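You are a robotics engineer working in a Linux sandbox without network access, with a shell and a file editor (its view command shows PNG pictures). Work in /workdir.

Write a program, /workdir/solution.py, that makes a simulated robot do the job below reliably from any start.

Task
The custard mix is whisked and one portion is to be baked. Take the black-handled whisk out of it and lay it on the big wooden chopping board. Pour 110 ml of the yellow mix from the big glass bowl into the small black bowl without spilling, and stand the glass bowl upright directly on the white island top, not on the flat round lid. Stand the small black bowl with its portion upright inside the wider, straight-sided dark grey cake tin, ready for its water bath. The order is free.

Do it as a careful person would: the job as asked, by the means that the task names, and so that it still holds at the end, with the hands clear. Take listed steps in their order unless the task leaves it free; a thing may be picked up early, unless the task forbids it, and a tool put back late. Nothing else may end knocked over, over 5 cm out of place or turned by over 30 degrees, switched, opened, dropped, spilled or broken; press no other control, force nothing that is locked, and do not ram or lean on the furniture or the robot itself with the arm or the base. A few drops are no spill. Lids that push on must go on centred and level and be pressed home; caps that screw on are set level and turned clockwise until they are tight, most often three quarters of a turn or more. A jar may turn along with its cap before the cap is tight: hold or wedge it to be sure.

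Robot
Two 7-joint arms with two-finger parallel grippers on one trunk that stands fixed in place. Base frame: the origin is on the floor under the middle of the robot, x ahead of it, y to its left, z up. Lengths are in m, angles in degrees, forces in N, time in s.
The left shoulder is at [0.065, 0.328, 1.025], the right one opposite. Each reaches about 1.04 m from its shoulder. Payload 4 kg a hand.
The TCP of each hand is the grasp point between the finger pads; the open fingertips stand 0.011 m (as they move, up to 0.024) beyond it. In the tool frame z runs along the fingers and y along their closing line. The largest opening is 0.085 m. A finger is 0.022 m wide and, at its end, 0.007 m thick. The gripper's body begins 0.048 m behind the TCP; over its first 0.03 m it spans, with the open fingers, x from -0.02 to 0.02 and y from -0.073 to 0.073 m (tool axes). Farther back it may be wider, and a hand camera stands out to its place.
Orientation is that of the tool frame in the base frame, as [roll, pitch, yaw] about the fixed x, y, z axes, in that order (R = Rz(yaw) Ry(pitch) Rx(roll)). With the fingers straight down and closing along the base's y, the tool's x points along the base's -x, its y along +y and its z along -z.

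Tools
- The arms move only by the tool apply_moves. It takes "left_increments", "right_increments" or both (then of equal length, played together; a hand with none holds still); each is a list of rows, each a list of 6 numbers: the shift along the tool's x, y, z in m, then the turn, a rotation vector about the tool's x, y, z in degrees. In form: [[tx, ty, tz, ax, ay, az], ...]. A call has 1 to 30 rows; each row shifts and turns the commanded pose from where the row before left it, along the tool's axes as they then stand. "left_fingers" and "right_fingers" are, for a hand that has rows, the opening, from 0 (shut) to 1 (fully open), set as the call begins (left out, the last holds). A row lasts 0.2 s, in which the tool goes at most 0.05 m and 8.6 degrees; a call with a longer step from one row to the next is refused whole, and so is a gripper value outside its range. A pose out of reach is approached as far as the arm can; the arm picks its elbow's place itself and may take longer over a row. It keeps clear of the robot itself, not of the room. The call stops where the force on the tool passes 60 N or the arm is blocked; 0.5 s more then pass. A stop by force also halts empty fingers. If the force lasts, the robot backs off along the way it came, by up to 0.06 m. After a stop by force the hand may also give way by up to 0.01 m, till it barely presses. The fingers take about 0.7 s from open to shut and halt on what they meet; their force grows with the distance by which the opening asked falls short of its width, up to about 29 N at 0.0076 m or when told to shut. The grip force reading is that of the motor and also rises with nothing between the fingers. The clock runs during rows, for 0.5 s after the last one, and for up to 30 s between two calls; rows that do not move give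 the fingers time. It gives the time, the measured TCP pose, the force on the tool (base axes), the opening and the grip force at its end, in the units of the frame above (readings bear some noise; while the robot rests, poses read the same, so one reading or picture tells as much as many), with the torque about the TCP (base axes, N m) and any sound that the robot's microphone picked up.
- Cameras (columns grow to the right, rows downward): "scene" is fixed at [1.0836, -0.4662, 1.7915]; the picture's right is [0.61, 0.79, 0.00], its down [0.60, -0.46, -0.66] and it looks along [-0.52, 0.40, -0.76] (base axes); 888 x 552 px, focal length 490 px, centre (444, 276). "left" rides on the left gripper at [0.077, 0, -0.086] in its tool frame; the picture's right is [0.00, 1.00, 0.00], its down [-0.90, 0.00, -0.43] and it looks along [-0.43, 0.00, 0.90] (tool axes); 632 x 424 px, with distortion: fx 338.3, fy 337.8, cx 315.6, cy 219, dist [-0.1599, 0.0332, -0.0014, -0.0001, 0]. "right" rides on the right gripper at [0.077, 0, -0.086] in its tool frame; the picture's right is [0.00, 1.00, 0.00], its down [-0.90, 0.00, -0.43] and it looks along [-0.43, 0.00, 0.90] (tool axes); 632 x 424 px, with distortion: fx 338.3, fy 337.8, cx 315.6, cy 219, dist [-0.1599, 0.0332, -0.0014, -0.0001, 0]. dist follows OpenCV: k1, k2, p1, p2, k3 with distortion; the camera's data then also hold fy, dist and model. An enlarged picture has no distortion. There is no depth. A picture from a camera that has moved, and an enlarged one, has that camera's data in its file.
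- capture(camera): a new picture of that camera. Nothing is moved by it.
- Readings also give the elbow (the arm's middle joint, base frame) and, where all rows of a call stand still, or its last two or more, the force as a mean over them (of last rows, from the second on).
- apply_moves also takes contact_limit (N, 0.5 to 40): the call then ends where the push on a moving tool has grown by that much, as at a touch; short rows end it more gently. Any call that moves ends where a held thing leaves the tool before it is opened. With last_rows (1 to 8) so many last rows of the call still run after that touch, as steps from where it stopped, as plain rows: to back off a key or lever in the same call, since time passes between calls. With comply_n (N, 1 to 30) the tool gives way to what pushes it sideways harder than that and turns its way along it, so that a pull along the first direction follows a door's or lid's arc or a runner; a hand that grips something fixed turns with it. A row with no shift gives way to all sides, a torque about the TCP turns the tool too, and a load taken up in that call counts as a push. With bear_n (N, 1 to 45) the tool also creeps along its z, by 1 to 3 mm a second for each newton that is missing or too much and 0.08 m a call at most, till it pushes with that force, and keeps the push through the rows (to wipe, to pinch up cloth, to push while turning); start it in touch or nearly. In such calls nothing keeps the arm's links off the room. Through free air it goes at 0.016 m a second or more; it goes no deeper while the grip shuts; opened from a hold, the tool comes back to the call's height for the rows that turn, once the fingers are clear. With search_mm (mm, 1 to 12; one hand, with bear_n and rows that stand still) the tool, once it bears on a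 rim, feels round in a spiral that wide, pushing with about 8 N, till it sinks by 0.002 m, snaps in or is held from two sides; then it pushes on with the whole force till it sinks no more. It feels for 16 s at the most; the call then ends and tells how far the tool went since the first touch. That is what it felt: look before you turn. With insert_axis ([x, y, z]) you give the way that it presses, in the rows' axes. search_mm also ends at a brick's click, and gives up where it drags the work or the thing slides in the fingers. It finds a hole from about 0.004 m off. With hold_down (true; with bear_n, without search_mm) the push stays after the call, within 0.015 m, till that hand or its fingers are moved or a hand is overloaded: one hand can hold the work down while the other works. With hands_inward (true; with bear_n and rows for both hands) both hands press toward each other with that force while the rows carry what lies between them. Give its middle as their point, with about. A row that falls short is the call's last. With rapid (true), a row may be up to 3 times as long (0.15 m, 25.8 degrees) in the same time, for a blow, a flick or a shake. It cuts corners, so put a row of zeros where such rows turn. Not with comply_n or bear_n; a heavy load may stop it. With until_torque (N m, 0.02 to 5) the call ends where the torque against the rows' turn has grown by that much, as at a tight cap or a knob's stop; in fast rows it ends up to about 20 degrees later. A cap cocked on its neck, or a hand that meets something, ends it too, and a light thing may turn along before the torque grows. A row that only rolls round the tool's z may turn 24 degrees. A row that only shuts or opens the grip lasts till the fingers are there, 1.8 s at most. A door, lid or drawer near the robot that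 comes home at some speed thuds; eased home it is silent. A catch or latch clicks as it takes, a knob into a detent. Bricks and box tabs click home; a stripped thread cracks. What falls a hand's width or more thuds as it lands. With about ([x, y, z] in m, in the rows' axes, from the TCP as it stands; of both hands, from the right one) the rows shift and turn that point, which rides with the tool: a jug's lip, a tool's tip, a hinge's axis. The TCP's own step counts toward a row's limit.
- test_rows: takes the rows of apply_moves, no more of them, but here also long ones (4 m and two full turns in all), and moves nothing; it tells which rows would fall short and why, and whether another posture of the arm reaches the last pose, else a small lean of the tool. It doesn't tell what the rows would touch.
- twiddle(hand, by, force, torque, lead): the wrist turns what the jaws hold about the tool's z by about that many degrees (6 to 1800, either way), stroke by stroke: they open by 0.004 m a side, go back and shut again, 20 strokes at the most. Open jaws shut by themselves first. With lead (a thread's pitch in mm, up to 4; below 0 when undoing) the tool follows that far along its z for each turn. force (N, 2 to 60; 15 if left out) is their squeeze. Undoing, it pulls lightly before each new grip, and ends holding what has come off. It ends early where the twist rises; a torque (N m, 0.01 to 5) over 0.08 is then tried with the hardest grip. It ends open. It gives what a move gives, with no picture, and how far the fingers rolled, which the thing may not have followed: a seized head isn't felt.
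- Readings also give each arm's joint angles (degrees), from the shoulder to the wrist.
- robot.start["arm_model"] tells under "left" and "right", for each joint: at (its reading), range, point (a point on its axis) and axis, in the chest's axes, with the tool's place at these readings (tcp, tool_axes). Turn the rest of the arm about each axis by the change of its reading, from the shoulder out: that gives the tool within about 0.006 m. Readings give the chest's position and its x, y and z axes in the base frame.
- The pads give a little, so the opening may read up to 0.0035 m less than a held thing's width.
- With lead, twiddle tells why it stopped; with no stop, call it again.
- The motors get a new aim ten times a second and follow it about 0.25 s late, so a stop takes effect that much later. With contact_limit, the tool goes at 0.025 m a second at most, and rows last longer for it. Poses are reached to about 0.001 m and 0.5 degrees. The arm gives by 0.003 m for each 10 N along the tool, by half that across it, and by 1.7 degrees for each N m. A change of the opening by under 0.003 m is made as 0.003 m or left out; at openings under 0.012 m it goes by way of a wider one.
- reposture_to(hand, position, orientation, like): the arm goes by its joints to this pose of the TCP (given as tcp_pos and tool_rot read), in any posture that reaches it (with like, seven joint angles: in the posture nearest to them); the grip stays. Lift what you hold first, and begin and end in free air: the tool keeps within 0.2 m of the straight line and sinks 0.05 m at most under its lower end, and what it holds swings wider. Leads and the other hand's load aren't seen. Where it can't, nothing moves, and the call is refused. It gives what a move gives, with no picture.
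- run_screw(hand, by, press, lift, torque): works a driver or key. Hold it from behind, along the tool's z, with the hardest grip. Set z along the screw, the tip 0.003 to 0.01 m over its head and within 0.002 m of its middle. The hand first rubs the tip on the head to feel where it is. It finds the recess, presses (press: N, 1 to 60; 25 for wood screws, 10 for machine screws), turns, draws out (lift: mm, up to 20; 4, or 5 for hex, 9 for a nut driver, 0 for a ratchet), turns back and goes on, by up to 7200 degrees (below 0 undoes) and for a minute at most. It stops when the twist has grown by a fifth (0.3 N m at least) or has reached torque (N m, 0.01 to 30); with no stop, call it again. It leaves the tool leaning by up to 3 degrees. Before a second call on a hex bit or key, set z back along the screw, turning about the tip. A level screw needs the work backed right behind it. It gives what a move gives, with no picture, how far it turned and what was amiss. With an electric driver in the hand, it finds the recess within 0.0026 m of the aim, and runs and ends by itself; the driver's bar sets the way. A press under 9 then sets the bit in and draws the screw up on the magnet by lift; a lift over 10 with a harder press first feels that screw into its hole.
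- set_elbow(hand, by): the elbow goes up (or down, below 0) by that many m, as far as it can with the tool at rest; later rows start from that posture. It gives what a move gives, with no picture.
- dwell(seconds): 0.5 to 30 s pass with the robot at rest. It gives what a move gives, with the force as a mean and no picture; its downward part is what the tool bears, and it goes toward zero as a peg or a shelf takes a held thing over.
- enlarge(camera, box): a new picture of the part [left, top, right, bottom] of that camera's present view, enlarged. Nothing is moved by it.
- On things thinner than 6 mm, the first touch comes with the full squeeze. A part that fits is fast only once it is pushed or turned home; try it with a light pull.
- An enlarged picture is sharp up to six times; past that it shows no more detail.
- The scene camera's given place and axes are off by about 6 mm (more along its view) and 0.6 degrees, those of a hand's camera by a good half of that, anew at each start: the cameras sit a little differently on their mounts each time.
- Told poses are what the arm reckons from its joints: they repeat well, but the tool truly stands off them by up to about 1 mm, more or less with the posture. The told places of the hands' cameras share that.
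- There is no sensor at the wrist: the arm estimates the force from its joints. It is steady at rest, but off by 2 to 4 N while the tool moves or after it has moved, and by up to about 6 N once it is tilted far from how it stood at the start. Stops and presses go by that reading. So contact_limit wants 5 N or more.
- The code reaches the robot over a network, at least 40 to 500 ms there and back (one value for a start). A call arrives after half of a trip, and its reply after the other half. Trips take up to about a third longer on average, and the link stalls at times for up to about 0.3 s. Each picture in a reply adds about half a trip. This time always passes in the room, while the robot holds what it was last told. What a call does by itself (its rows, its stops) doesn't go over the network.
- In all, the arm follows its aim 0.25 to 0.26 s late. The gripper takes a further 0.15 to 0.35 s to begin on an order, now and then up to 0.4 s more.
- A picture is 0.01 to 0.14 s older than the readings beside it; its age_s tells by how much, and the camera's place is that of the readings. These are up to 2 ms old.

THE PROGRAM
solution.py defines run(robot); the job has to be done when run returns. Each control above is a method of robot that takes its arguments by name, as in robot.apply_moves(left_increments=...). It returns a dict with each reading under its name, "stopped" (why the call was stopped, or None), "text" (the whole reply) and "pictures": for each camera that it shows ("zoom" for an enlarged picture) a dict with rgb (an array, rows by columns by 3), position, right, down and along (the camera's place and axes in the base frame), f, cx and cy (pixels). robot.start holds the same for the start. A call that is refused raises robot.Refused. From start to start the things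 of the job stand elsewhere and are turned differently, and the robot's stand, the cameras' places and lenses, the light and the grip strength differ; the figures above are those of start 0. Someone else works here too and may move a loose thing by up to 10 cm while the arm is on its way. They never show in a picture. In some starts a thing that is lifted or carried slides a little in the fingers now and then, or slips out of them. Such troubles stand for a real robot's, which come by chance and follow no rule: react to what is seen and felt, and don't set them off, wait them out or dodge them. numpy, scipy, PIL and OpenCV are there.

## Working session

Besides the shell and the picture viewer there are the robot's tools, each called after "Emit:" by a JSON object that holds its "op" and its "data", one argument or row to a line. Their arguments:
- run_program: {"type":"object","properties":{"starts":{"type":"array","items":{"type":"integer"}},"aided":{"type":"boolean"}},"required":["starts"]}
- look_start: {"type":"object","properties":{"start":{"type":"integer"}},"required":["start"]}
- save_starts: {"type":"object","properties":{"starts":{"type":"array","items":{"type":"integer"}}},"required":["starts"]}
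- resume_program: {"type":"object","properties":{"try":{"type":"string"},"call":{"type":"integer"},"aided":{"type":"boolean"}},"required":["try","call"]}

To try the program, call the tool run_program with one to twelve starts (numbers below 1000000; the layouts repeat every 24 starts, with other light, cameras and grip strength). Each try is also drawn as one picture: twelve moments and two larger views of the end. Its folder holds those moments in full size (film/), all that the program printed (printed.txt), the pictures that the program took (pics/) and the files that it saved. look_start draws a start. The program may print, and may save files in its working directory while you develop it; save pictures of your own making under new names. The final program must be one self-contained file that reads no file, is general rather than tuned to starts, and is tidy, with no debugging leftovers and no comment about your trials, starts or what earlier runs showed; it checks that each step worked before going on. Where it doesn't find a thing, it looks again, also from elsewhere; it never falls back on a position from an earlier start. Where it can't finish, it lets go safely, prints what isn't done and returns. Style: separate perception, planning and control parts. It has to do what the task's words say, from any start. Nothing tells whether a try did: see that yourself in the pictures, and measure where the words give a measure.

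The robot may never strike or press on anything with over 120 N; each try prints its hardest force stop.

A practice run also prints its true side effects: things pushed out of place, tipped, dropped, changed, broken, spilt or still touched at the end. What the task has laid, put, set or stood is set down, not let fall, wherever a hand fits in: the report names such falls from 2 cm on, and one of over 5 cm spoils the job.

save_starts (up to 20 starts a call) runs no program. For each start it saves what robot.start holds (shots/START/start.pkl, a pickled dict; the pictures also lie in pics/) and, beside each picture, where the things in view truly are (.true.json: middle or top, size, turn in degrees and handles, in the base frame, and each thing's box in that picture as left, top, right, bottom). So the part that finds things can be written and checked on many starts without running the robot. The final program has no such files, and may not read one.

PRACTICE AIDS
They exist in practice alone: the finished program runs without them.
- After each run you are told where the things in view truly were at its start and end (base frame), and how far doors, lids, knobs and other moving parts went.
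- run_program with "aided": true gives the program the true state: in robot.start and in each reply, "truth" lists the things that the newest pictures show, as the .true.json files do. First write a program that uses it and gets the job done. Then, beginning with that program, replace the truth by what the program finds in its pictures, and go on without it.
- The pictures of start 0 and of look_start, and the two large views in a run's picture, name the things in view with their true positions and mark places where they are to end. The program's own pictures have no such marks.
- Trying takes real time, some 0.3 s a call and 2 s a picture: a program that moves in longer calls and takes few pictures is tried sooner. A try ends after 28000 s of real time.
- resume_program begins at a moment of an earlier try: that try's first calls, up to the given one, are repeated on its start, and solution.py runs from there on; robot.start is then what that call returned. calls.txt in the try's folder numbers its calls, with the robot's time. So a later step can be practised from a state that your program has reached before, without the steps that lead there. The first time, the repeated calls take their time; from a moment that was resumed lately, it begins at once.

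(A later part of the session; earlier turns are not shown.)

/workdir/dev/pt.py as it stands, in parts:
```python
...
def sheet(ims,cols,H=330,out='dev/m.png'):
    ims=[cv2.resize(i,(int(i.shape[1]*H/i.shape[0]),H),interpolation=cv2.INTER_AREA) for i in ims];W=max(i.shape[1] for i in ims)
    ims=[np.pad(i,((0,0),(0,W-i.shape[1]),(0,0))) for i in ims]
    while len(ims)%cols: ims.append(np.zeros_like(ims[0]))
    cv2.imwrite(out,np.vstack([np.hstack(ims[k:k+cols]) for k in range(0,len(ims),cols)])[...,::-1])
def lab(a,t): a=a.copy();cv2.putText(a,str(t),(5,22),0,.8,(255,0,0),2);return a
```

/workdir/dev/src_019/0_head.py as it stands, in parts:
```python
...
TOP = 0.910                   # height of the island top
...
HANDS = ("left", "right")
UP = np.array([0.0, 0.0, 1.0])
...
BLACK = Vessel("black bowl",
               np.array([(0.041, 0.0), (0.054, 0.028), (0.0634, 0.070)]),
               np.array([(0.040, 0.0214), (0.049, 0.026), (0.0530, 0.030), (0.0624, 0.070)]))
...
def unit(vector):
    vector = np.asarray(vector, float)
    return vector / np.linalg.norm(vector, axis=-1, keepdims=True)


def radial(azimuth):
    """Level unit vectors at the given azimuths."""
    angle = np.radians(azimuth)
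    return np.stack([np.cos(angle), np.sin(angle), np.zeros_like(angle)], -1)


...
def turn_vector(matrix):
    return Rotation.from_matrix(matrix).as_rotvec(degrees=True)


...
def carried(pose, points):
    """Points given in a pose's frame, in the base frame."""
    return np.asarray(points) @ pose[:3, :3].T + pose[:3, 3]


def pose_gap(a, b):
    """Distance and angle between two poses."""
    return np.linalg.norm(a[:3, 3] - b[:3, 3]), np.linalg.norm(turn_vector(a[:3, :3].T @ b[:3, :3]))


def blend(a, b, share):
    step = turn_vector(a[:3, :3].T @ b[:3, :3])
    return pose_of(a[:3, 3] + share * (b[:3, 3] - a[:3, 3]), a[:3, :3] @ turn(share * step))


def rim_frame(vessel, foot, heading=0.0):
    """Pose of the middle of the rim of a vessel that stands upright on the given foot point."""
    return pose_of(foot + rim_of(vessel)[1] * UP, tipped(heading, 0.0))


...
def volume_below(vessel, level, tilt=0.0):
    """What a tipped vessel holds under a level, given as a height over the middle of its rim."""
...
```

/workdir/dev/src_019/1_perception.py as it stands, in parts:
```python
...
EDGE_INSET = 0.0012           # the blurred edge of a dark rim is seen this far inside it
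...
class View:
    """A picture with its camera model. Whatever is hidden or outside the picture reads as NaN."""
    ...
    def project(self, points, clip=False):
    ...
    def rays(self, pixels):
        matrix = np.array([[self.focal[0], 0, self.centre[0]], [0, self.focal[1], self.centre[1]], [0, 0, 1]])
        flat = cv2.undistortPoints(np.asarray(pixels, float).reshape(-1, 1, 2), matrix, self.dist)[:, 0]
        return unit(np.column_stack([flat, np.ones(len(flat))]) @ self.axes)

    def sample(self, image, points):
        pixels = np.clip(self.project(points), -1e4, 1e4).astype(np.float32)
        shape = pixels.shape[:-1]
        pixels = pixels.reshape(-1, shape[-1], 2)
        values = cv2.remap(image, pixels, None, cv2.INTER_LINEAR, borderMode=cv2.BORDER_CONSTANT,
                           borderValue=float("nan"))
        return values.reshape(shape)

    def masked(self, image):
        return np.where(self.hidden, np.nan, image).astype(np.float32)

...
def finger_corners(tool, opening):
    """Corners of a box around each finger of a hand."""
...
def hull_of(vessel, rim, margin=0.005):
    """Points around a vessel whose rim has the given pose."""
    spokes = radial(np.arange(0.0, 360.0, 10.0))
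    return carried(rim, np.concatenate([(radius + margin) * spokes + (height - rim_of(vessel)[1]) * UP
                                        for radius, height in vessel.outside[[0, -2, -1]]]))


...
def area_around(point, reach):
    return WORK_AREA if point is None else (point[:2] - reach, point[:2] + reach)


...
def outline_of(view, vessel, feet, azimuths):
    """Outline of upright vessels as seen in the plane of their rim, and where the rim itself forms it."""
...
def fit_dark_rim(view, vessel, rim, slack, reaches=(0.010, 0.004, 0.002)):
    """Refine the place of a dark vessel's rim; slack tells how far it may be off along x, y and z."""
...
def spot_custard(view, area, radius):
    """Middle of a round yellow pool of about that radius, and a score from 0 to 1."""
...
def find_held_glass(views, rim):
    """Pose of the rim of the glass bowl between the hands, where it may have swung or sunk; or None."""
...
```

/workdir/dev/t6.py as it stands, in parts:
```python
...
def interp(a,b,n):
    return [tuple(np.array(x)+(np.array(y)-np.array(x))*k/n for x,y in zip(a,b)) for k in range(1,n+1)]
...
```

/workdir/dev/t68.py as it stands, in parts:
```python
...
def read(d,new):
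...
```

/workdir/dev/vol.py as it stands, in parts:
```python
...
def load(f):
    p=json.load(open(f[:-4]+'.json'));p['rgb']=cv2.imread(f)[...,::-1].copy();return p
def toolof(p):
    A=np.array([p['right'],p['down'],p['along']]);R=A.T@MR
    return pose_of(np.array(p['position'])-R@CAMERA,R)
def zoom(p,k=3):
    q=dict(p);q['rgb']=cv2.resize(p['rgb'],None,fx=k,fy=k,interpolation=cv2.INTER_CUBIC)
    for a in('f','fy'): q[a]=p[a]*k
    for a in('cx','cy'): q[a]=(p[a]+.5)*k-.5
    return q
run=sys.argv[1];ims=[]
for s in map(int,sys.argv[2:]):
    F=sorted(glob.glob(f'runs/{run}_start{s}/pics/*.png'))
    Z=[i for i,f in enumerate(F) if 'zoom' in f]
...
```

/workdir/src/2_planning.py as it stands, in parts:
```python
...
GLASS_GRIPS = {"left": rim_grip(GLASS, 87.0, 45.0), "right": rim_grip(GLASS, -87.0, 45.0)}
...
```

```bash
cd /workdir && cat dev/wrap.py; grep -h "RESULT" runs/018_start4*/log.txt | head; ls dev; python3 - <<'EOF'
import pickle,glob
f=sorted(glob.glob('/workdir/runs/018_start48/v*.pkl'))[-1]
p,t,s=pickle.load(open(f,'rb'))
for x in t: print(x)
EOF
```

```text
# ---------------- dev wrapper ----------------
import pickle as _pk, time as _tm, traceback as _tb
np.set_printoptions(suppress=True, precision=3, linewidth=200)
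_S = {'n': 0, 'truth': {}, 'meta': {}}
def _f(x):
    if isinstance(x, np.ndarray):
        if x.shape == (4, 4): return 'P%s r%s' % (x[:3, 3].round(4), turn_vector(x[:3, :3]).round(1))
        return str(x.round(4)) if x.size < 10 else 'arr'
    if isinstance(x, (tuple, list)): return '(' + ', '.join(_f(v) for v in x) + ')'
    if isinstance(x, float): return '%.3f' % x
    return str(x)[:80]
class _Proxy:
    def __init__(s, r): s.r = r; s.start = r.start; s.Refused = r.Refused; s.note(r.start)
    def note(s, r):
        for t in r.get('truth') or []:
            key = t['name'] + ('' if 'centre' in t else '_top'); v = (t.get('centre', t.get('top')), t.get('tilt'), t.get('handles'))
            if _S['truth'].get(key) != v and t['name'] in ('whisk', 'glass mixing bowl', 'black bowl', 'cake tin', 'chopping board', 'bowl lid'): print('      TRUTH', key, *[a for a in v if a is not None])
            _S['truth'][key] = v
    def __getattr__(s, name):
        def call(**k):
            r = getattr(s.r, name)(**k); _S['n'] += 1
            ex = [l for l in r['text'].split('\n') if l and not l.startswith(('left_', 'right_', 'time_s', 'chest', 'left joints', 'right joints'))]
            if name in ('capture', 'enlarge'):
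                p = list(r['pictures'].values())[0]
                print('%3d        %s %s %s' % (_S['n'], name, k['camera'], k.get('box', '')), (list(r), r['text']) if _S['n'] < 8 else '')
                _pk.dump(({**p, 'rgb': cv2.imencode('.png', p['rgb'])[1] if _KEEP else None}, r.get('truth'), _S['state']), open('v%03d.pkl' % _S['n'], 'wb'))
            else:
                _S['state'] = r
                hs = [h for h in HANDS if h + '_increments' in k or k.get('hand') == h]
                print('%3d %6.1f %s' % (_S['n'], r['time_s'], name[:6]), *['%s n%d %s F%s w%.4f J%s' % (h[0], len(k.get(h + '_increments', [])), r[h + '_tcp_pos'], [round(v) for v in r[h + '_contact_force']], r[h + '_grip_width'], [round(v) for v in r[h + '_joint angles']]) for h in hs], ex or '', ('STOP ' + r['stopped']) if r['stopped'] else '')
            s.note(r); return r
        return call
def _log(name, owner=None):
    g = globals(); fn = getattr(owner, name) if owner else g[name]
    def w(*a, **k):
        t = _tm.process_time(); out = fn(*a, **k)
        print('      %s%s -> %s [%.2fs]' % (name, ' ' + a[1].name if len(a) > 1 and isinstance(a[1], Vessel) else '', _f(out), _tm.process_time() - t)); return out
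    if owner: setattr(owner, name, w)
    else: g[name] = w
for _n in ('spot_dark_vessel', 'fit_dark_rim', 'spot_custard', 'fit_glass_rim', 'black_bowl_near', 'custard_in_glass', 'custard_in_black_bowl', 'find_board', 'find_whisk', 'handle_is_at', 'lies_on', 'pouring_heading', 'black_bowl_heading', 'glass_heading', 'portion_in_tin'): _log(_n)
_log('sink', Hold); _log('poured', Flow); _log('wanted_tilt', Flow)
_KEEP = True
def _note(name):
    fn = getattr(Flow, name)
    def w(self, *a): print('      FLOW', name, *[None if x is None else round(float(x), 2) for x in a]); return fn(self, *a)
    setattr(Flow, name, w)
for _n in ('__init__', 'saw', 'tipped'): _note(_n)
_insp = GlassHold.inspect
def _in(self): _insp(self); print('      SUNK %.4f' % self.sunk)
GlassHold.inspect = _in
_prun = Pour.run
def _pr(self):
    try: _prun(self)
    finally: print('RESULT poured %.1f fill %s heading %s tilt %.1f trip %.2f looks %d' % (self.poured, self.hold.fill, self.heading, self.tilt, self.body.trip, self.looks))
Pour.run = _pr
_tinit = Trouble.__init__
def _ti(self, *a): print('RESULT trouble at call', _S['n'], *a); _tinit(self, *a)
Trouble.__init__ = _ti
_run = run
def run(robot):
    if _DRY:
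        def dry(self):
            global brimming_tilt
            old = brimming_tilt; brimming_tilt = lambda v: old(v) - 4
            try: self.line_up()
            finally: brimming_tilt = old
            flow = Flow(self.hold.fill, 0, self.body.time, self.tilt); self.sight(flow); self.sight(flow); self.poured = 110
        Pour.run = dry
        g = globals(); g['portion_in_tin'] = lambda *a: True
    import contextlib
    with open('log.txt', 'w', buffering=1) as fh, contextlib.redirect_stdout(fh):
        try: _run(_Proxy(robot))
        except Exception: print(_tb.format_exc())
    print(''.join([l for l in open('log.txt') if l.startswith(('Stopped', 'Not done', 'Traceback', 'RESULT')) or 'Error' in l]))
RESULT poured 116.1 fill 601.7474805391812 heading 0.0 tilt 26.5 trip 0.07 looks 35
RESULT poured 106.4 fill 579.3570255630069 heading 0.0 tilt 27.6 trip 0.17 looks 24
build.sh
e1.py
e2.py
e3.py
e4.py
e5.py
e6.py
flowfit.npy
flows.pkl
keys.py
kin.py
lamp.py
levels.pkl
lib0.py
lvset.py
m.png
m0.png
m1.png
m2.png
mk_keys.py
mont.py
newlevel.py
pm.py
pourlog.sh
pourset.py
psim.py
pt.py
resume.py
sh.py
sh2.py
slides.py
src_009
src_015
src_016
src_019
summ.py
t1.py
t10.py
t11.py
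t12.py
t13.py
t14.py
t15.py
t16.py
t17.py
t18.py
t19.py
t2.py
t20.py
t21.py
t22.py
t23.py
t24.py
t25.py
t26.py
t27.py
t28.py
t29.py
t3.py
t30.py
t31.py
t32.py
t33.py
t34.py
t35.py
t36.py
t37.py
t38.py
t39.py
t4.py
t40.py
t41.py
t42.py
t43.py
t44.py
t45.py
t46.py
t47.py
t48.py
t5.py
t6.py
t60.py
t61.py
t62.py
t63.py
t64.py
t65.py
t66.py
t67.py
t68.py
t69.py
t69_0.pkl
t69_1.pkl
t7.py
t70.py
t71.py
t72.py
t73.py
t74.py
t8.py
t9.py
vis.py
vol.py
walls.pkl
walls2.pkl
wrap.py
x1.py
x2.py
x3.py
x4.py
x5.py
x6.py
{'name': 'whisk', 'centre': [0.598, -0.309, 0.983], 'size': [0.29, 0.066, 0.062], 'yaw': -56.0, 'tilt': 4, 'foot_top_z': [0.942, 1.024], 'handles': [[0.548, -0.235, 0.977]]}
{'name': 'big chopping board', 'top': [0.612, -0.322, 0.959], 'size': [0.36, 0.26], 'yaw': 90.0}
{'name': 'glass mixing bowl', 'centre': [0.873, 0.014, 0.957], 'size': [0.233, 0.233, 0.093], 'yaw': 90.0, 'tilt': 0, 'foot_top_z': [0.91, 1.003]}
{'name': 'black bowl', 'centre': [0.747, 0.313, 0.949], 'size': [0.128, 0.122, 0.071], 'yaw': -170.0, 'tilt': 0, 'foot_top_z': [0.914, 0.985]}
{'name': 'cake tin', 'top': [0.74, 0.309, 0.914], 'size': [0.146, 0.146], 'yaw': 90.0}
{'name': 'cake tin', 'centre': [0.74, 0.309, 0.947], 'size': [0.21, 0.207, 0.075], 'yaw': 90.0, 'tilt': 0, 'foot_top_z': [0.91, 0.985]}
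{'name': 'sieve', 'centre': [0.675, 0.531, 0.932], 'size': [0.398, 0.181, 0.079], 'yaw': -153.0, 'tilt': 16, 'foot_top_z': [0.838, 1.026], 'handles': [[0.558, 0.472, 0.931]]}
{'name': 'chopping board', 'centre': [0.612, -0.322, 0.935], 'size': [0.404, 0.304, 0.05], 'yaw': 89.0, 'tilt': 0, 'foot_top_z': [0.91, 0.96]}
{'name': 'bowl lid', 'centre': [0.632, 0.037, 0.915], 'size': [0.268, 0.268, 0.01], 'yaw': 90.0, 'tilt': 0, 'foot_top_z': [0.91, 0.92]}
```

```bash
cd /workdir && cat dev/t67.py dev/t68.py | head -80; python3 dev/vol.py 018 48 49 50 51
```

```text
exec(open('dev/pourset.py').read())
import os
cache='dev/walls2.pkl'
if not os.path.exists(cache):
    W={}
    for run in [f'015_start{k}' for k in range(12)]+[f'016_start{k}' for k in range(24,36)]+[f'018_start{k}' for k in range(48,60)]:
        W[run]=[]
        try: ds=pour_set(run)
        except Exception as e: print(run,e); continue
        for d in ds:
            view=pour_view(d,True);foot=d['foot']
            rim,ag=fit_dark_rim(view,BLACK,rim_frame(BLACK,foot),(0.02,0.02,0.001))
            foot=np.append(rim[:2,3],foot[2])
            local,wall=wall_of(view,BLACK,rim,azimuth_of(foot-view.origin)+np.arange(-80.0,80.1))
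            rgb=np.array([view.sample(view.masked(c),wall) for c in cv2.split(view.smooth)],np.float16)
            W[run].append(dict(n=d['n'],hand=d['hand'],vol=d['vol'],rgb=rgb,white=view.white,z=local[0,:,2],ag=ag,rim=rim,true=d['t'].get('black bowl',{}).get('centre')))
    pickle.dump(W,open(cache,'wb'))
exec(open('dev/pt.py').read())
W=pickle.load(open('dev/walls2.pkl','rb'))
def read(d,new):
    red,green,blue=d['rgb'].astype(np.float32)
    glow = np.log(np.maximum((red + green) / 2 - blue, 0.0) + 25.0)
    c = ramp(blue / red, 0.75, 0.6) * ramp(red / d['white'], 0.2, 0.3); custard=np.nan_to_num(c)
    edges = ramp(fall_of(glow, 0.0004) - fall_of(glow, 0.0012), 0.0, 0.04) * np.roll(custard, 8, axis=1)
    if new: edges*=ramp(np.cumsum(custard,1)/np.arange(1,custard.shape[1]+1),*new)
    votes = gaussian_filter1d(edges.sum(0), 2.0)
    strong = np.flatnonzero(votes > max(15.0, 0.3 * votes.max()))
    if not len(strong): return None,votes.max()
    shore = max(strong[strong > strong[-1] - 11], key=votes.__getitem__)
    return round(volume_below(BLACK, d['z'][shore])),votes[shore]
if __name__=='__main__':
  for run,ds in W.items():
    o=[]
    for d in ds:
        (a,va),(b,vb)=read(d,None),read(d,(.5,.75))
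        if a!=b and (a is None or b is None or abs(a-b)>2): o.append('%d%s:%s->%s(%.0f,%.0f)'%(d['n'],d['hand'][0],a,b,va,vb))
    print(run,len(ds),*o)
  for run in ('018_start52','018_start48'): print([(d['n'],d['vol'] and round(d['vol']),read(d,None)[0],(d['rim'][:3,3]*1e3).round(1).tolist()) for d in W[run] if d['vol']][-12:])
48 [0.472, 0.265, 0.91] ['146_l 91'] zoom (no covers) [114, 120]
49 [0.407, 0.252, 0.91] ['136_l 94', '137_r 102'] zoom (no covers) [107, 98]
50 [0.444, 0.318, 0.91] ['137_l 111'] zoom (no covers) [114, 111]
51 [0.374, 0.204, 0.91] ['145_l 107', '146_r 104'] zoom (no covers) [112, 114]
```

View /workdir/dev/m.png

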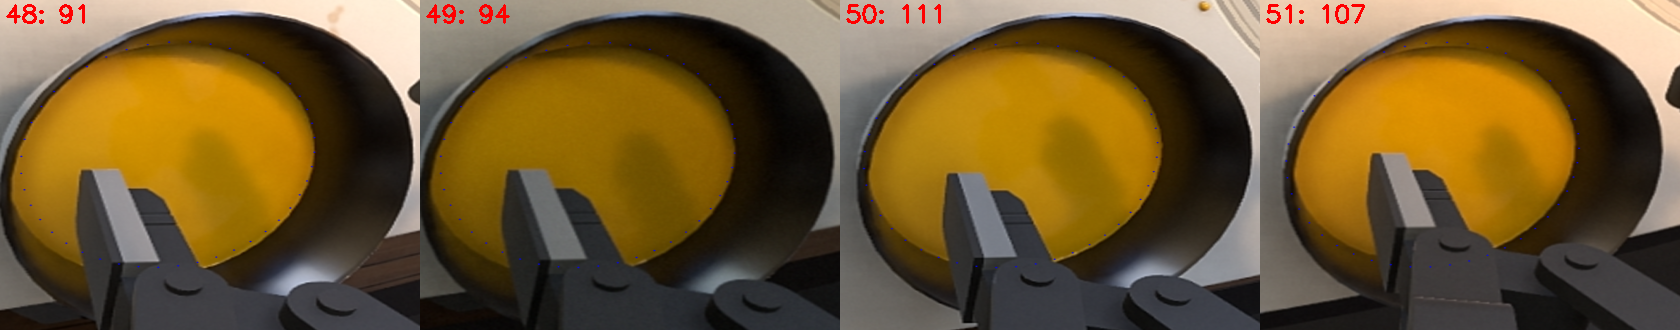

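```bash
cd /workdir && cat > dev/vol2.py <<'EOF'
src=open('dev/vol.py').read();exec(src[:src.index('run=sys.argv')])
AZ=np.arange(0,360,2.)
def shape(q,az): return 1+q[3]*np.cos(np.radians(2*az))+q[4]*np.sin(np.radians(2*az))
def rin(h): return np.interp(h,BLACK.inside[:,1],BLACK.inside[:,0])
def measure(v,foot):
    q=np.array([0,0,0,0,0,.036])
    red,green,blue=cv2.split(v.smooth);glow=v.masked(np.log(np.maximum((red+green)/2-blue,0)+25))
    def edge(img,c,r,az,reach,sign,least,sharp=False):
        off=np.arange(-reach,reach+1e-9,.0001);P=c+(r[:,None]+off)[...,None]*radial(az)[:,None]
        pr=v.sample(img,P);sl=sign*gaussian_filter1d(pr,3,axis=1,order=1,mode='nearest')*10
        if sharp: sl=sl-sign*gaussian_filter1d(pr,10,axis=1,order=1,mode='nearest')*10
        ok=~np.isnan(sl).any(1);sl=np.nan_to_num(sl);k=sl.argmax(1);ok&=(sl.max(1)>least)&(k>2)&(k<len(off)-3)
        return (P[np.arange(len(k)),k]-v.origin)[ok]
    def gaps(rays,c,r,q):
        p=v.origin+rays*((c[2]-v.origin[2])/rays[:,2:]) -c
        return np.hypot(p[:,0],p[:,1])-r*shape(q,np.degrees(np.arctan2(p[:,1],p[:,0])))
    for reach in (.006,.004,.0025,.002):
        c=foot+q[:3];_,top=outline_of(v,BLACK,c,AZ)
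        R=edge(v.light,c+.07*UP,(.0634-EDGE_INSET)*shape(q,AZ[top]),AZ[top],reach,1,.15)
        S=edge(glow,c+q[5]*UP,rin(q[5])*shape(q,AZ),AZ,reach,-1,.03,True)
        p=v.origin+S*((c[2]+.07-v.origin[2])/S[:,2:])-c;S=S[np.hypot(p[:,0],p[:,1])<.0585]
        def f(q):
            c=foot+q[:3]
            return np.r_[gaps(R,c+.07*UP,.0634-EDGE_INSET,q)*1e3,gaps(S,c+q[5]*UP,rin(q[5]),q)*1e3,q[2]/.003,q[3:5]/.02]
        r=least_squares(f,q,loss='cauchy',f_scale=.4,x_scale=.001);q=r.x
    return q,R,S,np.mean(np.abs(r.fun)<.6)
run=sys.argv[1];ims=[]
for s in map(int,sys.argv[2:]):
    F=sorted(glob.glob(f'runs/{run}_start{s}/pics/*.png'))
    Z=[i for i,f in enumerate(F) if 'zoom' in f]
    after=[f for f in F[Z[-1]:] if 'left' in f or 'right' in f]
    out=[];shown=False
    for f in after:
        p=load(f);T=toolof(p)
        if abs(T[2,3]-1.03)>.012 or T[0,3]>.6 or T[1,3]<.08 or T[2,2]>-.5: continue
        c=carried(T,[0,0,.05]);v0=View(p,finger_corners(T,.033))
        side=1 if 'left' in f else -1
        guess=np.append((c-.06*side*unit(np.cross(UP,T[:3,0])))[:2],TOP)
        pool,sc=spot_custard(v0,area_around(guess,.04),.055)
        if sc<.3: continue
        foot=np.append(pool[:2],TOP);v=View(zoom(p),finger_corners(T,.033))
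        q,R,S,ag=measure(v,foot)
        foot=foot+q[:3]*[1,1,0];q,R,S,ag=measure(v,foot)
        if len(S)<40 or ag<.6: out.append(os.path.basename(f)[:5]+' poor');continue
        vol=volume_below(BLACK,q[5]-.07)
        out.append('%s %3d (dz %+.1f oval %.1f%% n %d/%d ok %.2f)'%(os.path.basename(f)[:5],round(vol),q[2]*1e3,np.hypot(*q[3:5])*100,len(R),len(S),ag))
        a=v.rgb.astype(np.uint8).copy();c=foot+q[:3]
        for P,col in ((v.origin+R,(0,255,0)),(v.origin+S,(255,0,255)),(c+q[5]*UP+(rin(q[5])*shape(q,AZ))[:,None]*radial(AZ),(0,0,255)),(c+.07*UP+(.0622*shape(q,AZ))[:,None]*radial(AZ),(255,0,0))):
            for u in v.project(P): cv2.circle(a,tuple(u.round().astype(int).tolist()),3,col,-1)
        px=v.project(hull_of(BLACK,rim_frame(BLACK,c)));lo=np.clip(px.min(0),0,v.size).astype(int);hi=np.clip(px.max(0),0,v.size).astype(int)
        ims.append(lab(cv2.resize(a[lo[1]:hi[1],lo[0]:hi[0]],(420,330),interpolation=cv2.INTER_AREA),f'{s}: {vol:.0f}'))
    print(s,*out,flush=True)
sheet(ims[:16],4)
EOF
python3 dev/vol2.py 018 $(seq 48 59)
```

```text
48 146_l poor
49 136_l 111 (dz +9.7 oval 0.6% n 99/68 ok 0.82) 137_r poor
50 137_l 118 (dz +3.2 oval 0.8% n 104/76 ok 0.77)
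51 145_l 111 (dz -3.5 oval 0.8% n 108/73 ok 0.73) 146_r 114 (dz +5.2 oval 0.4% n 101/54 ok 0.74)
52 178_l 117 (dz +3.7 oval 0.1% n 106/67 ok 0.73)
53 149_l 112 (dz +2.2 oval 0.5% n 93/66 ok 0.81) 150_r 111 (dz +4.0 oval 0.9% n 104/54 ok 0.78)
54 135_l 104 (dz -3.8 oval 1.1% n 101/79 ok 0.69) 136_r 112 (dz +8.5 oval 0.9% n 88/48 ok 0.74)
55 141_l 118 (dz +4.5 oval 0.7% n 105/76 ok 0.72) 142_r poor
56 154_l 116 (dz +2.6 oval 0.5% n 107/77 ok 0.69) 155_r 116 (dz +3.7 oval 0.3% n 107/60 ok 0.77)
57 148_l 111 (dz +0.6 oval 0.7% n 101/73 ok 0.81)
58 131_l 112 (dz -2.4 oval 1.0% n 107/74 ok 0.73)
59 139_l 116 (dz +2.0 oval 0.4% n 103/74 ok 0.73) 140_r poor
```

View /workdir/dev/m.png

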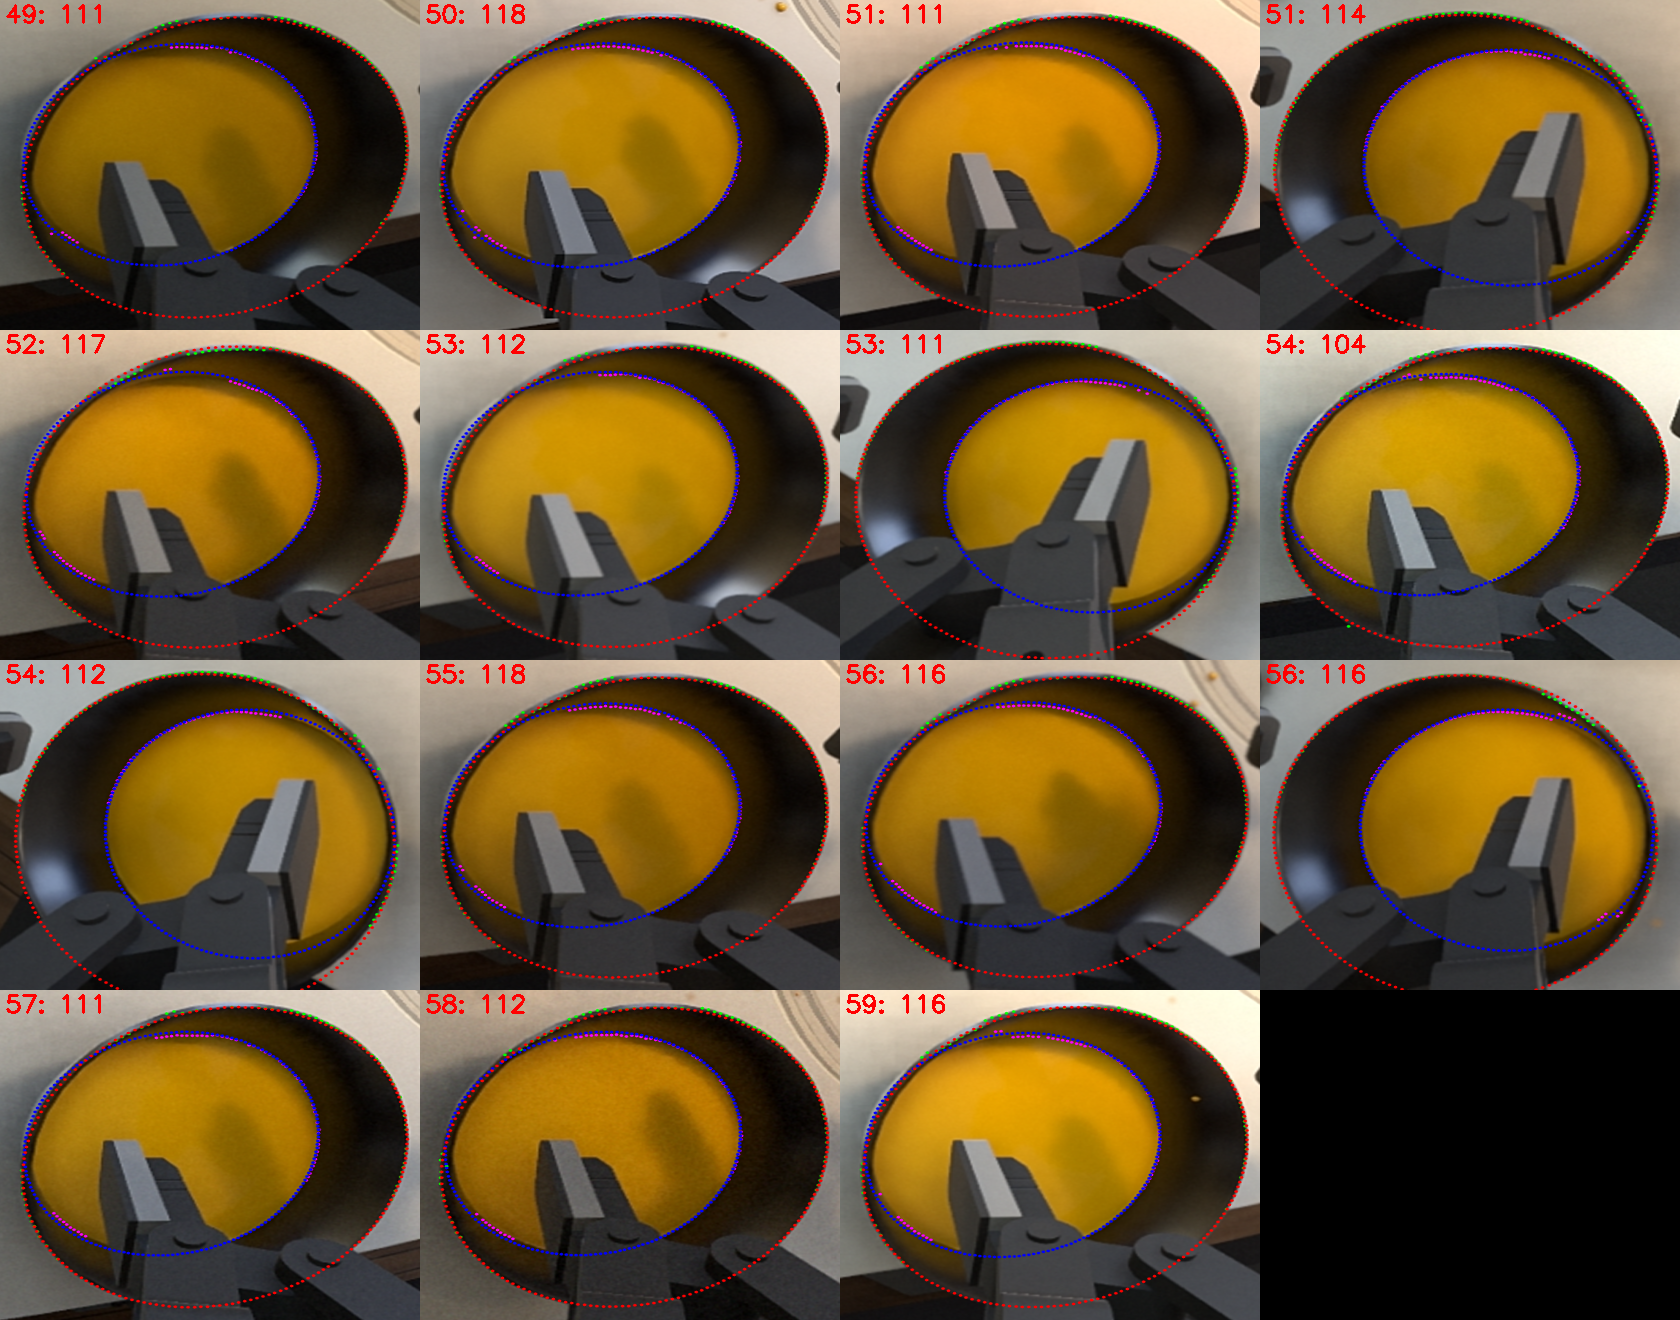

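```bash
cd /workdir && python3 - <<'EOF'
s=open('dev/vol2.py').read()
s=s.replace("def measure(v,foot):\n    q=np.array([0,0,0,0,0,.036])","def measure(v,foot,dz=0):\n    q=np.array([0,0,dz,0,0,.036])")
s=s.replace("""        q,R,S,ag=measure(v,foot)
        foot=foot+q[:3]*[1,1,0];q,R,S,ag=measure(v,foot)
""","""        cands=[]
        for dz in (-.006,0,.006,.012):
            for st in (foot,np.append(fit_dark_rim(v0,BLACK,rim_frame(BLACK,foot+dz*UP),(.02,.02,1e-5))[0][:2,3],TOP)):
                try:
                    q,R,S,ag=measure(v,st,dz);f2=st+q[:3]*[1,1,0];q,R,S,ag=measure(v,f2,q[2]);cands.append((ag*(len(R)+len(S)),f2,q,R,S,ag))
                except Exception: pass
        if not cands: continue
        _,foot,q,R,S,ag=max(cands,key=lambda c:c[0])
""").replace("sheet(ims[:16],4)","sheet(ims[:20],5,H=280)")
open('dev/vol2.py','w').write(s)
EOF
python3 dev/vol2.py 018 48 49 2>/dev/null; python3 dev/vol2.py 019 $(seq 72 83) 2>/dev/null
```

```text
48 146_l 112 (dz +10.1 oval 0.7% n 97/67 ok 0.82)
49 136_l 111 (dz +9.8 oval 0.6% n 99/68 ok 0.82) 137_r poor
72 129_l 109 (dz +3.6 oval 0.6% n 104/71 ok 0.77)
73 125_l 113 (dz +9.0 oval 0.6% n 100/75 ok 0.79) 126_r poor
74 128_l 115 (dz -6.6 oval 1.0% n 112/81 ok 0.73) 129_r poor
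75 132_l 111 (dz +1.7 oval 0.5% n 98/72 ok 0.68) 133_r 117 (dz +0.0 oval 0.1% n 111/56 ok 0.78)
76 133_l 111 (dz +0.6 oval 0.4% n 103/72 ok 0.75)
77 127_l 112 (dz +1.6 oval 0.4% n 98/67 ok 0.75) 128_r 108 (dz +3.0 oval 0.6% n 106/57 ok 0.76)
78 130_l 110 (dz +1.7 oval 0.5% n 96/77 ok 0.69) 131_r 115 (dz +0.4 oval 0.4% n 102/51 ok 0.76)
79 142_l 109 (dz -0.5 oval 0.4% n 99/74 ok 0.78)
80 180_l 119 (dz -3.1 oval 0.5% n 105/78 ok 0.69) 181_r 121 (dz -2.9 oval 0.3% n 112/61 ok 0.78)
81 130_l 107 (dz +1.1 oval 0.8% n 118/76 ok 0.74) 131_r poor
82 133_l 112 (dz -2.7 oval 0.6% n 108/76 ok 0.75)
83 139_l 108 (dz +0.2 oval 1.0% n 102/77 ok 0.73) 140_r poor
```

```bash
cd /workdir && awk '{printf "%s:%s:%s ", $1,$2,substr($4,1,3)}' runs/019_start80/calls.txt | fold -w 200; echo; ls runs/019_start80/pics/*.png | xargs -n1 basename | tr '\n' ' '; cat > dev/t80.py <<'EOF'
src=open('dev/vol.py').read();exec(src[:src.index('run=sys.argv')])
run=sys.argv[1];F=sorted(glob.glob(f'runs/{run}/pics/*.png'));ims=[]
for a,b in zip(F,F[1:]):
    if 'left' in a and 'right' in b:
        P={'left':load(a),'right':load(b)};T={h:toolof(P[h]) for h in HANDS}
        rims=[T[h]@np.linalg.inv(GLASS_GRIPS[h]) for h in HANDS]
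        if pose_gap(*rims)[0]>.02: continue
        rim=blend(*rims,.5);V={h:View(P[h],finger_corners(T[h],.005)) for h in HANDS}
        seen=find_held_glass(V,rim)
        print(os.path.basename(a),(rim[:3,3]*1e3).round(),None if seen is None else ((np.linalg.inv(rim)@seen)[:3,3]*1e3,turn_vector((np.linalg.inv(rim)@seen)[:3,:3])))
        ims+=[lab(P[h]['rgb'],os.path.basename(a)[:3]+h) for h in HANDS]
sheet(ims[:12],4,H=280)
EOF
echo; python3 dev/t80.py 019_start80
```

```text
1:5.7:app 2:14.6:rep 3:16.6:app 4:26.9:rep 5:28.5:app 6:28.6:cap 7:31.5:app 8:31.7:cap 9:33.3:app 10:33.5:cap 11:36.3:app 12:36.5:cap 13:39.5:app 14:41.8:app 15:47.5:app 16:50.2:app 17:50.4:cap 18:52.
4:app 19:55.5:app 20:57.7:app 21:59.2:app 22:62.3:app 23:62.5:cap 24:64.1:app 25:64.2:cap 26:65.9:app 27:68.0:app 28:68.2:cap 29:70.5:app 30:70.7:cap 31:72.8:app 32:75.8:app 33:76.0:cap 34:79.9:app 35
:80.1:cap 36:80.4:cap 37:81.4:app 38:84.1:app 39:86.4:app 40:90.7:app 41:90.8:cap 42:91.1:cap 43:94.0:app 44:98.2:app 45:101.3:app 46:103.2:app 47:106.3:app 48:108.3:rep 49:111.1:app 50:114.0:app 51:1
14.2:cap 52:118.2:app 53:118.3:cap 54:118.6:cap 55:119.7:app 56:122.4:app 57:124.7:app 58:128.9:app 59:129.1:cap 60:129.4:cap 61:131.9:app 62:136.2:app 63:138.4:app 64:140.5:app 65:143.6:app 66:146.3:
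app 67:148.2:rep 68:151.1:app 69:151.3:cap 70:155.2:app 71:155.4:cap 72:155.7:cap 73:156.7:app 74:159.4:app 75:161.7:app 76:166.0:app 77:166.2:cap 78:166.4:cap 79:173.7:app 80:173.8:cap 81:174.1:cap 8
2:176.3:app 83:176.5:cap 84:176.8:cap 85:178.8:app 86:178.9:enl 87:180.6:app 88:180.8:enl 89:182.0:app 90:182.2:enl 91:183.4:app 92:183.6:enl 93:184.9:app 94:185.1:enl 95:186.3:app 96:186.5:enl 97:187
.7:app 98:187.9:enl 99:189.1:app 100:189.3:enl 101:190.8:app 102:191.0:enl 103:192.2:app 104:192.4:enl 105:193.6:app 106:193.8:enl 107:195.1:app 108:195.3:enl 109:195.6:enl 110:196.0:enl 111:196.4:enl
 112:196.8:enl 113:197.1:enl 114:197.5:enl 115:197.8:enl 116:198.2:enl 117:198.6:enl 118:198.9:enl 119:199.3:enl 120:199.7:enl 121:200.9:app 122:201.1:enl 123:202.6:app 124:205.8:dwe 125:205.9:enl 126
:206.3:enl 127:207.7:app 128:214.4:app 129:214.6:cap 130:214.9:cap 131:215.6:cap 132:215.9:cap 133:216.2:cap 134:217.8:app 135:222.9:app 136:223.1:cap 137:223.3:cap 138:225.9:app 139:230.4:app 140:232
.5:app 141:235.2:app 142:239.6:app 143:242.5:rep 144:245.0:app 145:245.2:cap 146:248.1:app 147:249.9:app 148:250.1:cap 149:250.5:cap 150:252.9:app 151:253.1:cap 152:257.2:app 153:257.4:cap 154:257.7:c
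ap 155:258.8:app 156:261.6:app 157:263.9:app 158:268.2:app 159:273.4:app 160:273.6:cap 161:275.1:app 162:280.3:app 163:282.4:app 164:284.3:app 165:286.1:app 166:291.2:rep 167:293.5:app 168:293.7:cap 1
69:295.8:app 170:297.7:rep 
000_left.png 000_right.png 000_scene.png 009_right.png 011_right.png 014_right.png 016_right.png 023_right.png 031_right.png 033_right.png 037_left.png 039_left.png 043_right.png 045_left.png 046_right.png 053_left.png 054_right.png 066_right.png 068_left.png 069_right.png 076_left.png 077_right.png 088_right.png 091_left.png 092_right.png 098_left.png 099_right.png 102_left.png 103_right.png 105_left.png 106_right.png 108_zoom.png 110_zoom.png 112_zoom.png 115_zoom.png 117_zoom.png 119_zoom.png 121_zoom.png 123_zoom.png 125_zoom.png 127_zoom.png 130_zoom.png 132_zoom.png 133_zoom.png 134_zoom.png 135_zoom.png 136_zoom.png 137_zoom.png 138_zoom.png 139_zoom.png 140_zoom.png 141_zoom.png 142_zoom.png 143_zoom.png 144_zoom.png 146_zoom.png 150_zoom.png 151_zoom.png 154_left.png 155_right.png 156_scene.png 157_left.png 158_right.png 161_left.png 162_right.png 172_right.png 175_left.png 176_scene.png 178_left.png 180_left.png 181_right.png 188_scene.png 197_left.png 
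053_left.png [ 547.   34. 1095.] (array([ -1.4,   1.4, -14.4]), array([4.2, 0.8, 0. ]))
076_left.png [ 549.   33. 1095.] (array([ 0.2, -3.2, -9.4]), array([-2.7,  1.8,  0. ]))
098_left.png [ 546.   32. 1096.] (array([-2.4, -2.4, -3.5]), array([-1. ,  0.4,  0. ]))
102_left.png [ 281.  261. 1106.] (array([ 0.2, -0.4, -4.3]), array([-0.3,  1.7, -0. ]))
105_left.png [ 289.  262. 1093.] (array([-0. , -0.9, -4.8]), array([-0.3,  1.7,  0. ]))
154_left.png [ 546.   32. 1101.] (array([-3.4, -3.9, -7.9]), array([ 0.1,  1.2, -0. ]))
157_left.png [ 546.   32. 1101.] (array([-3.1, -3.8, -8.3]), array([-0.1,  1. , -0. ]))
161_left.png [ 769.   -9. 1103.] (array([-0.5, -1.7, -8.9]), array([-0.8,  1.8, -0. ]))
```

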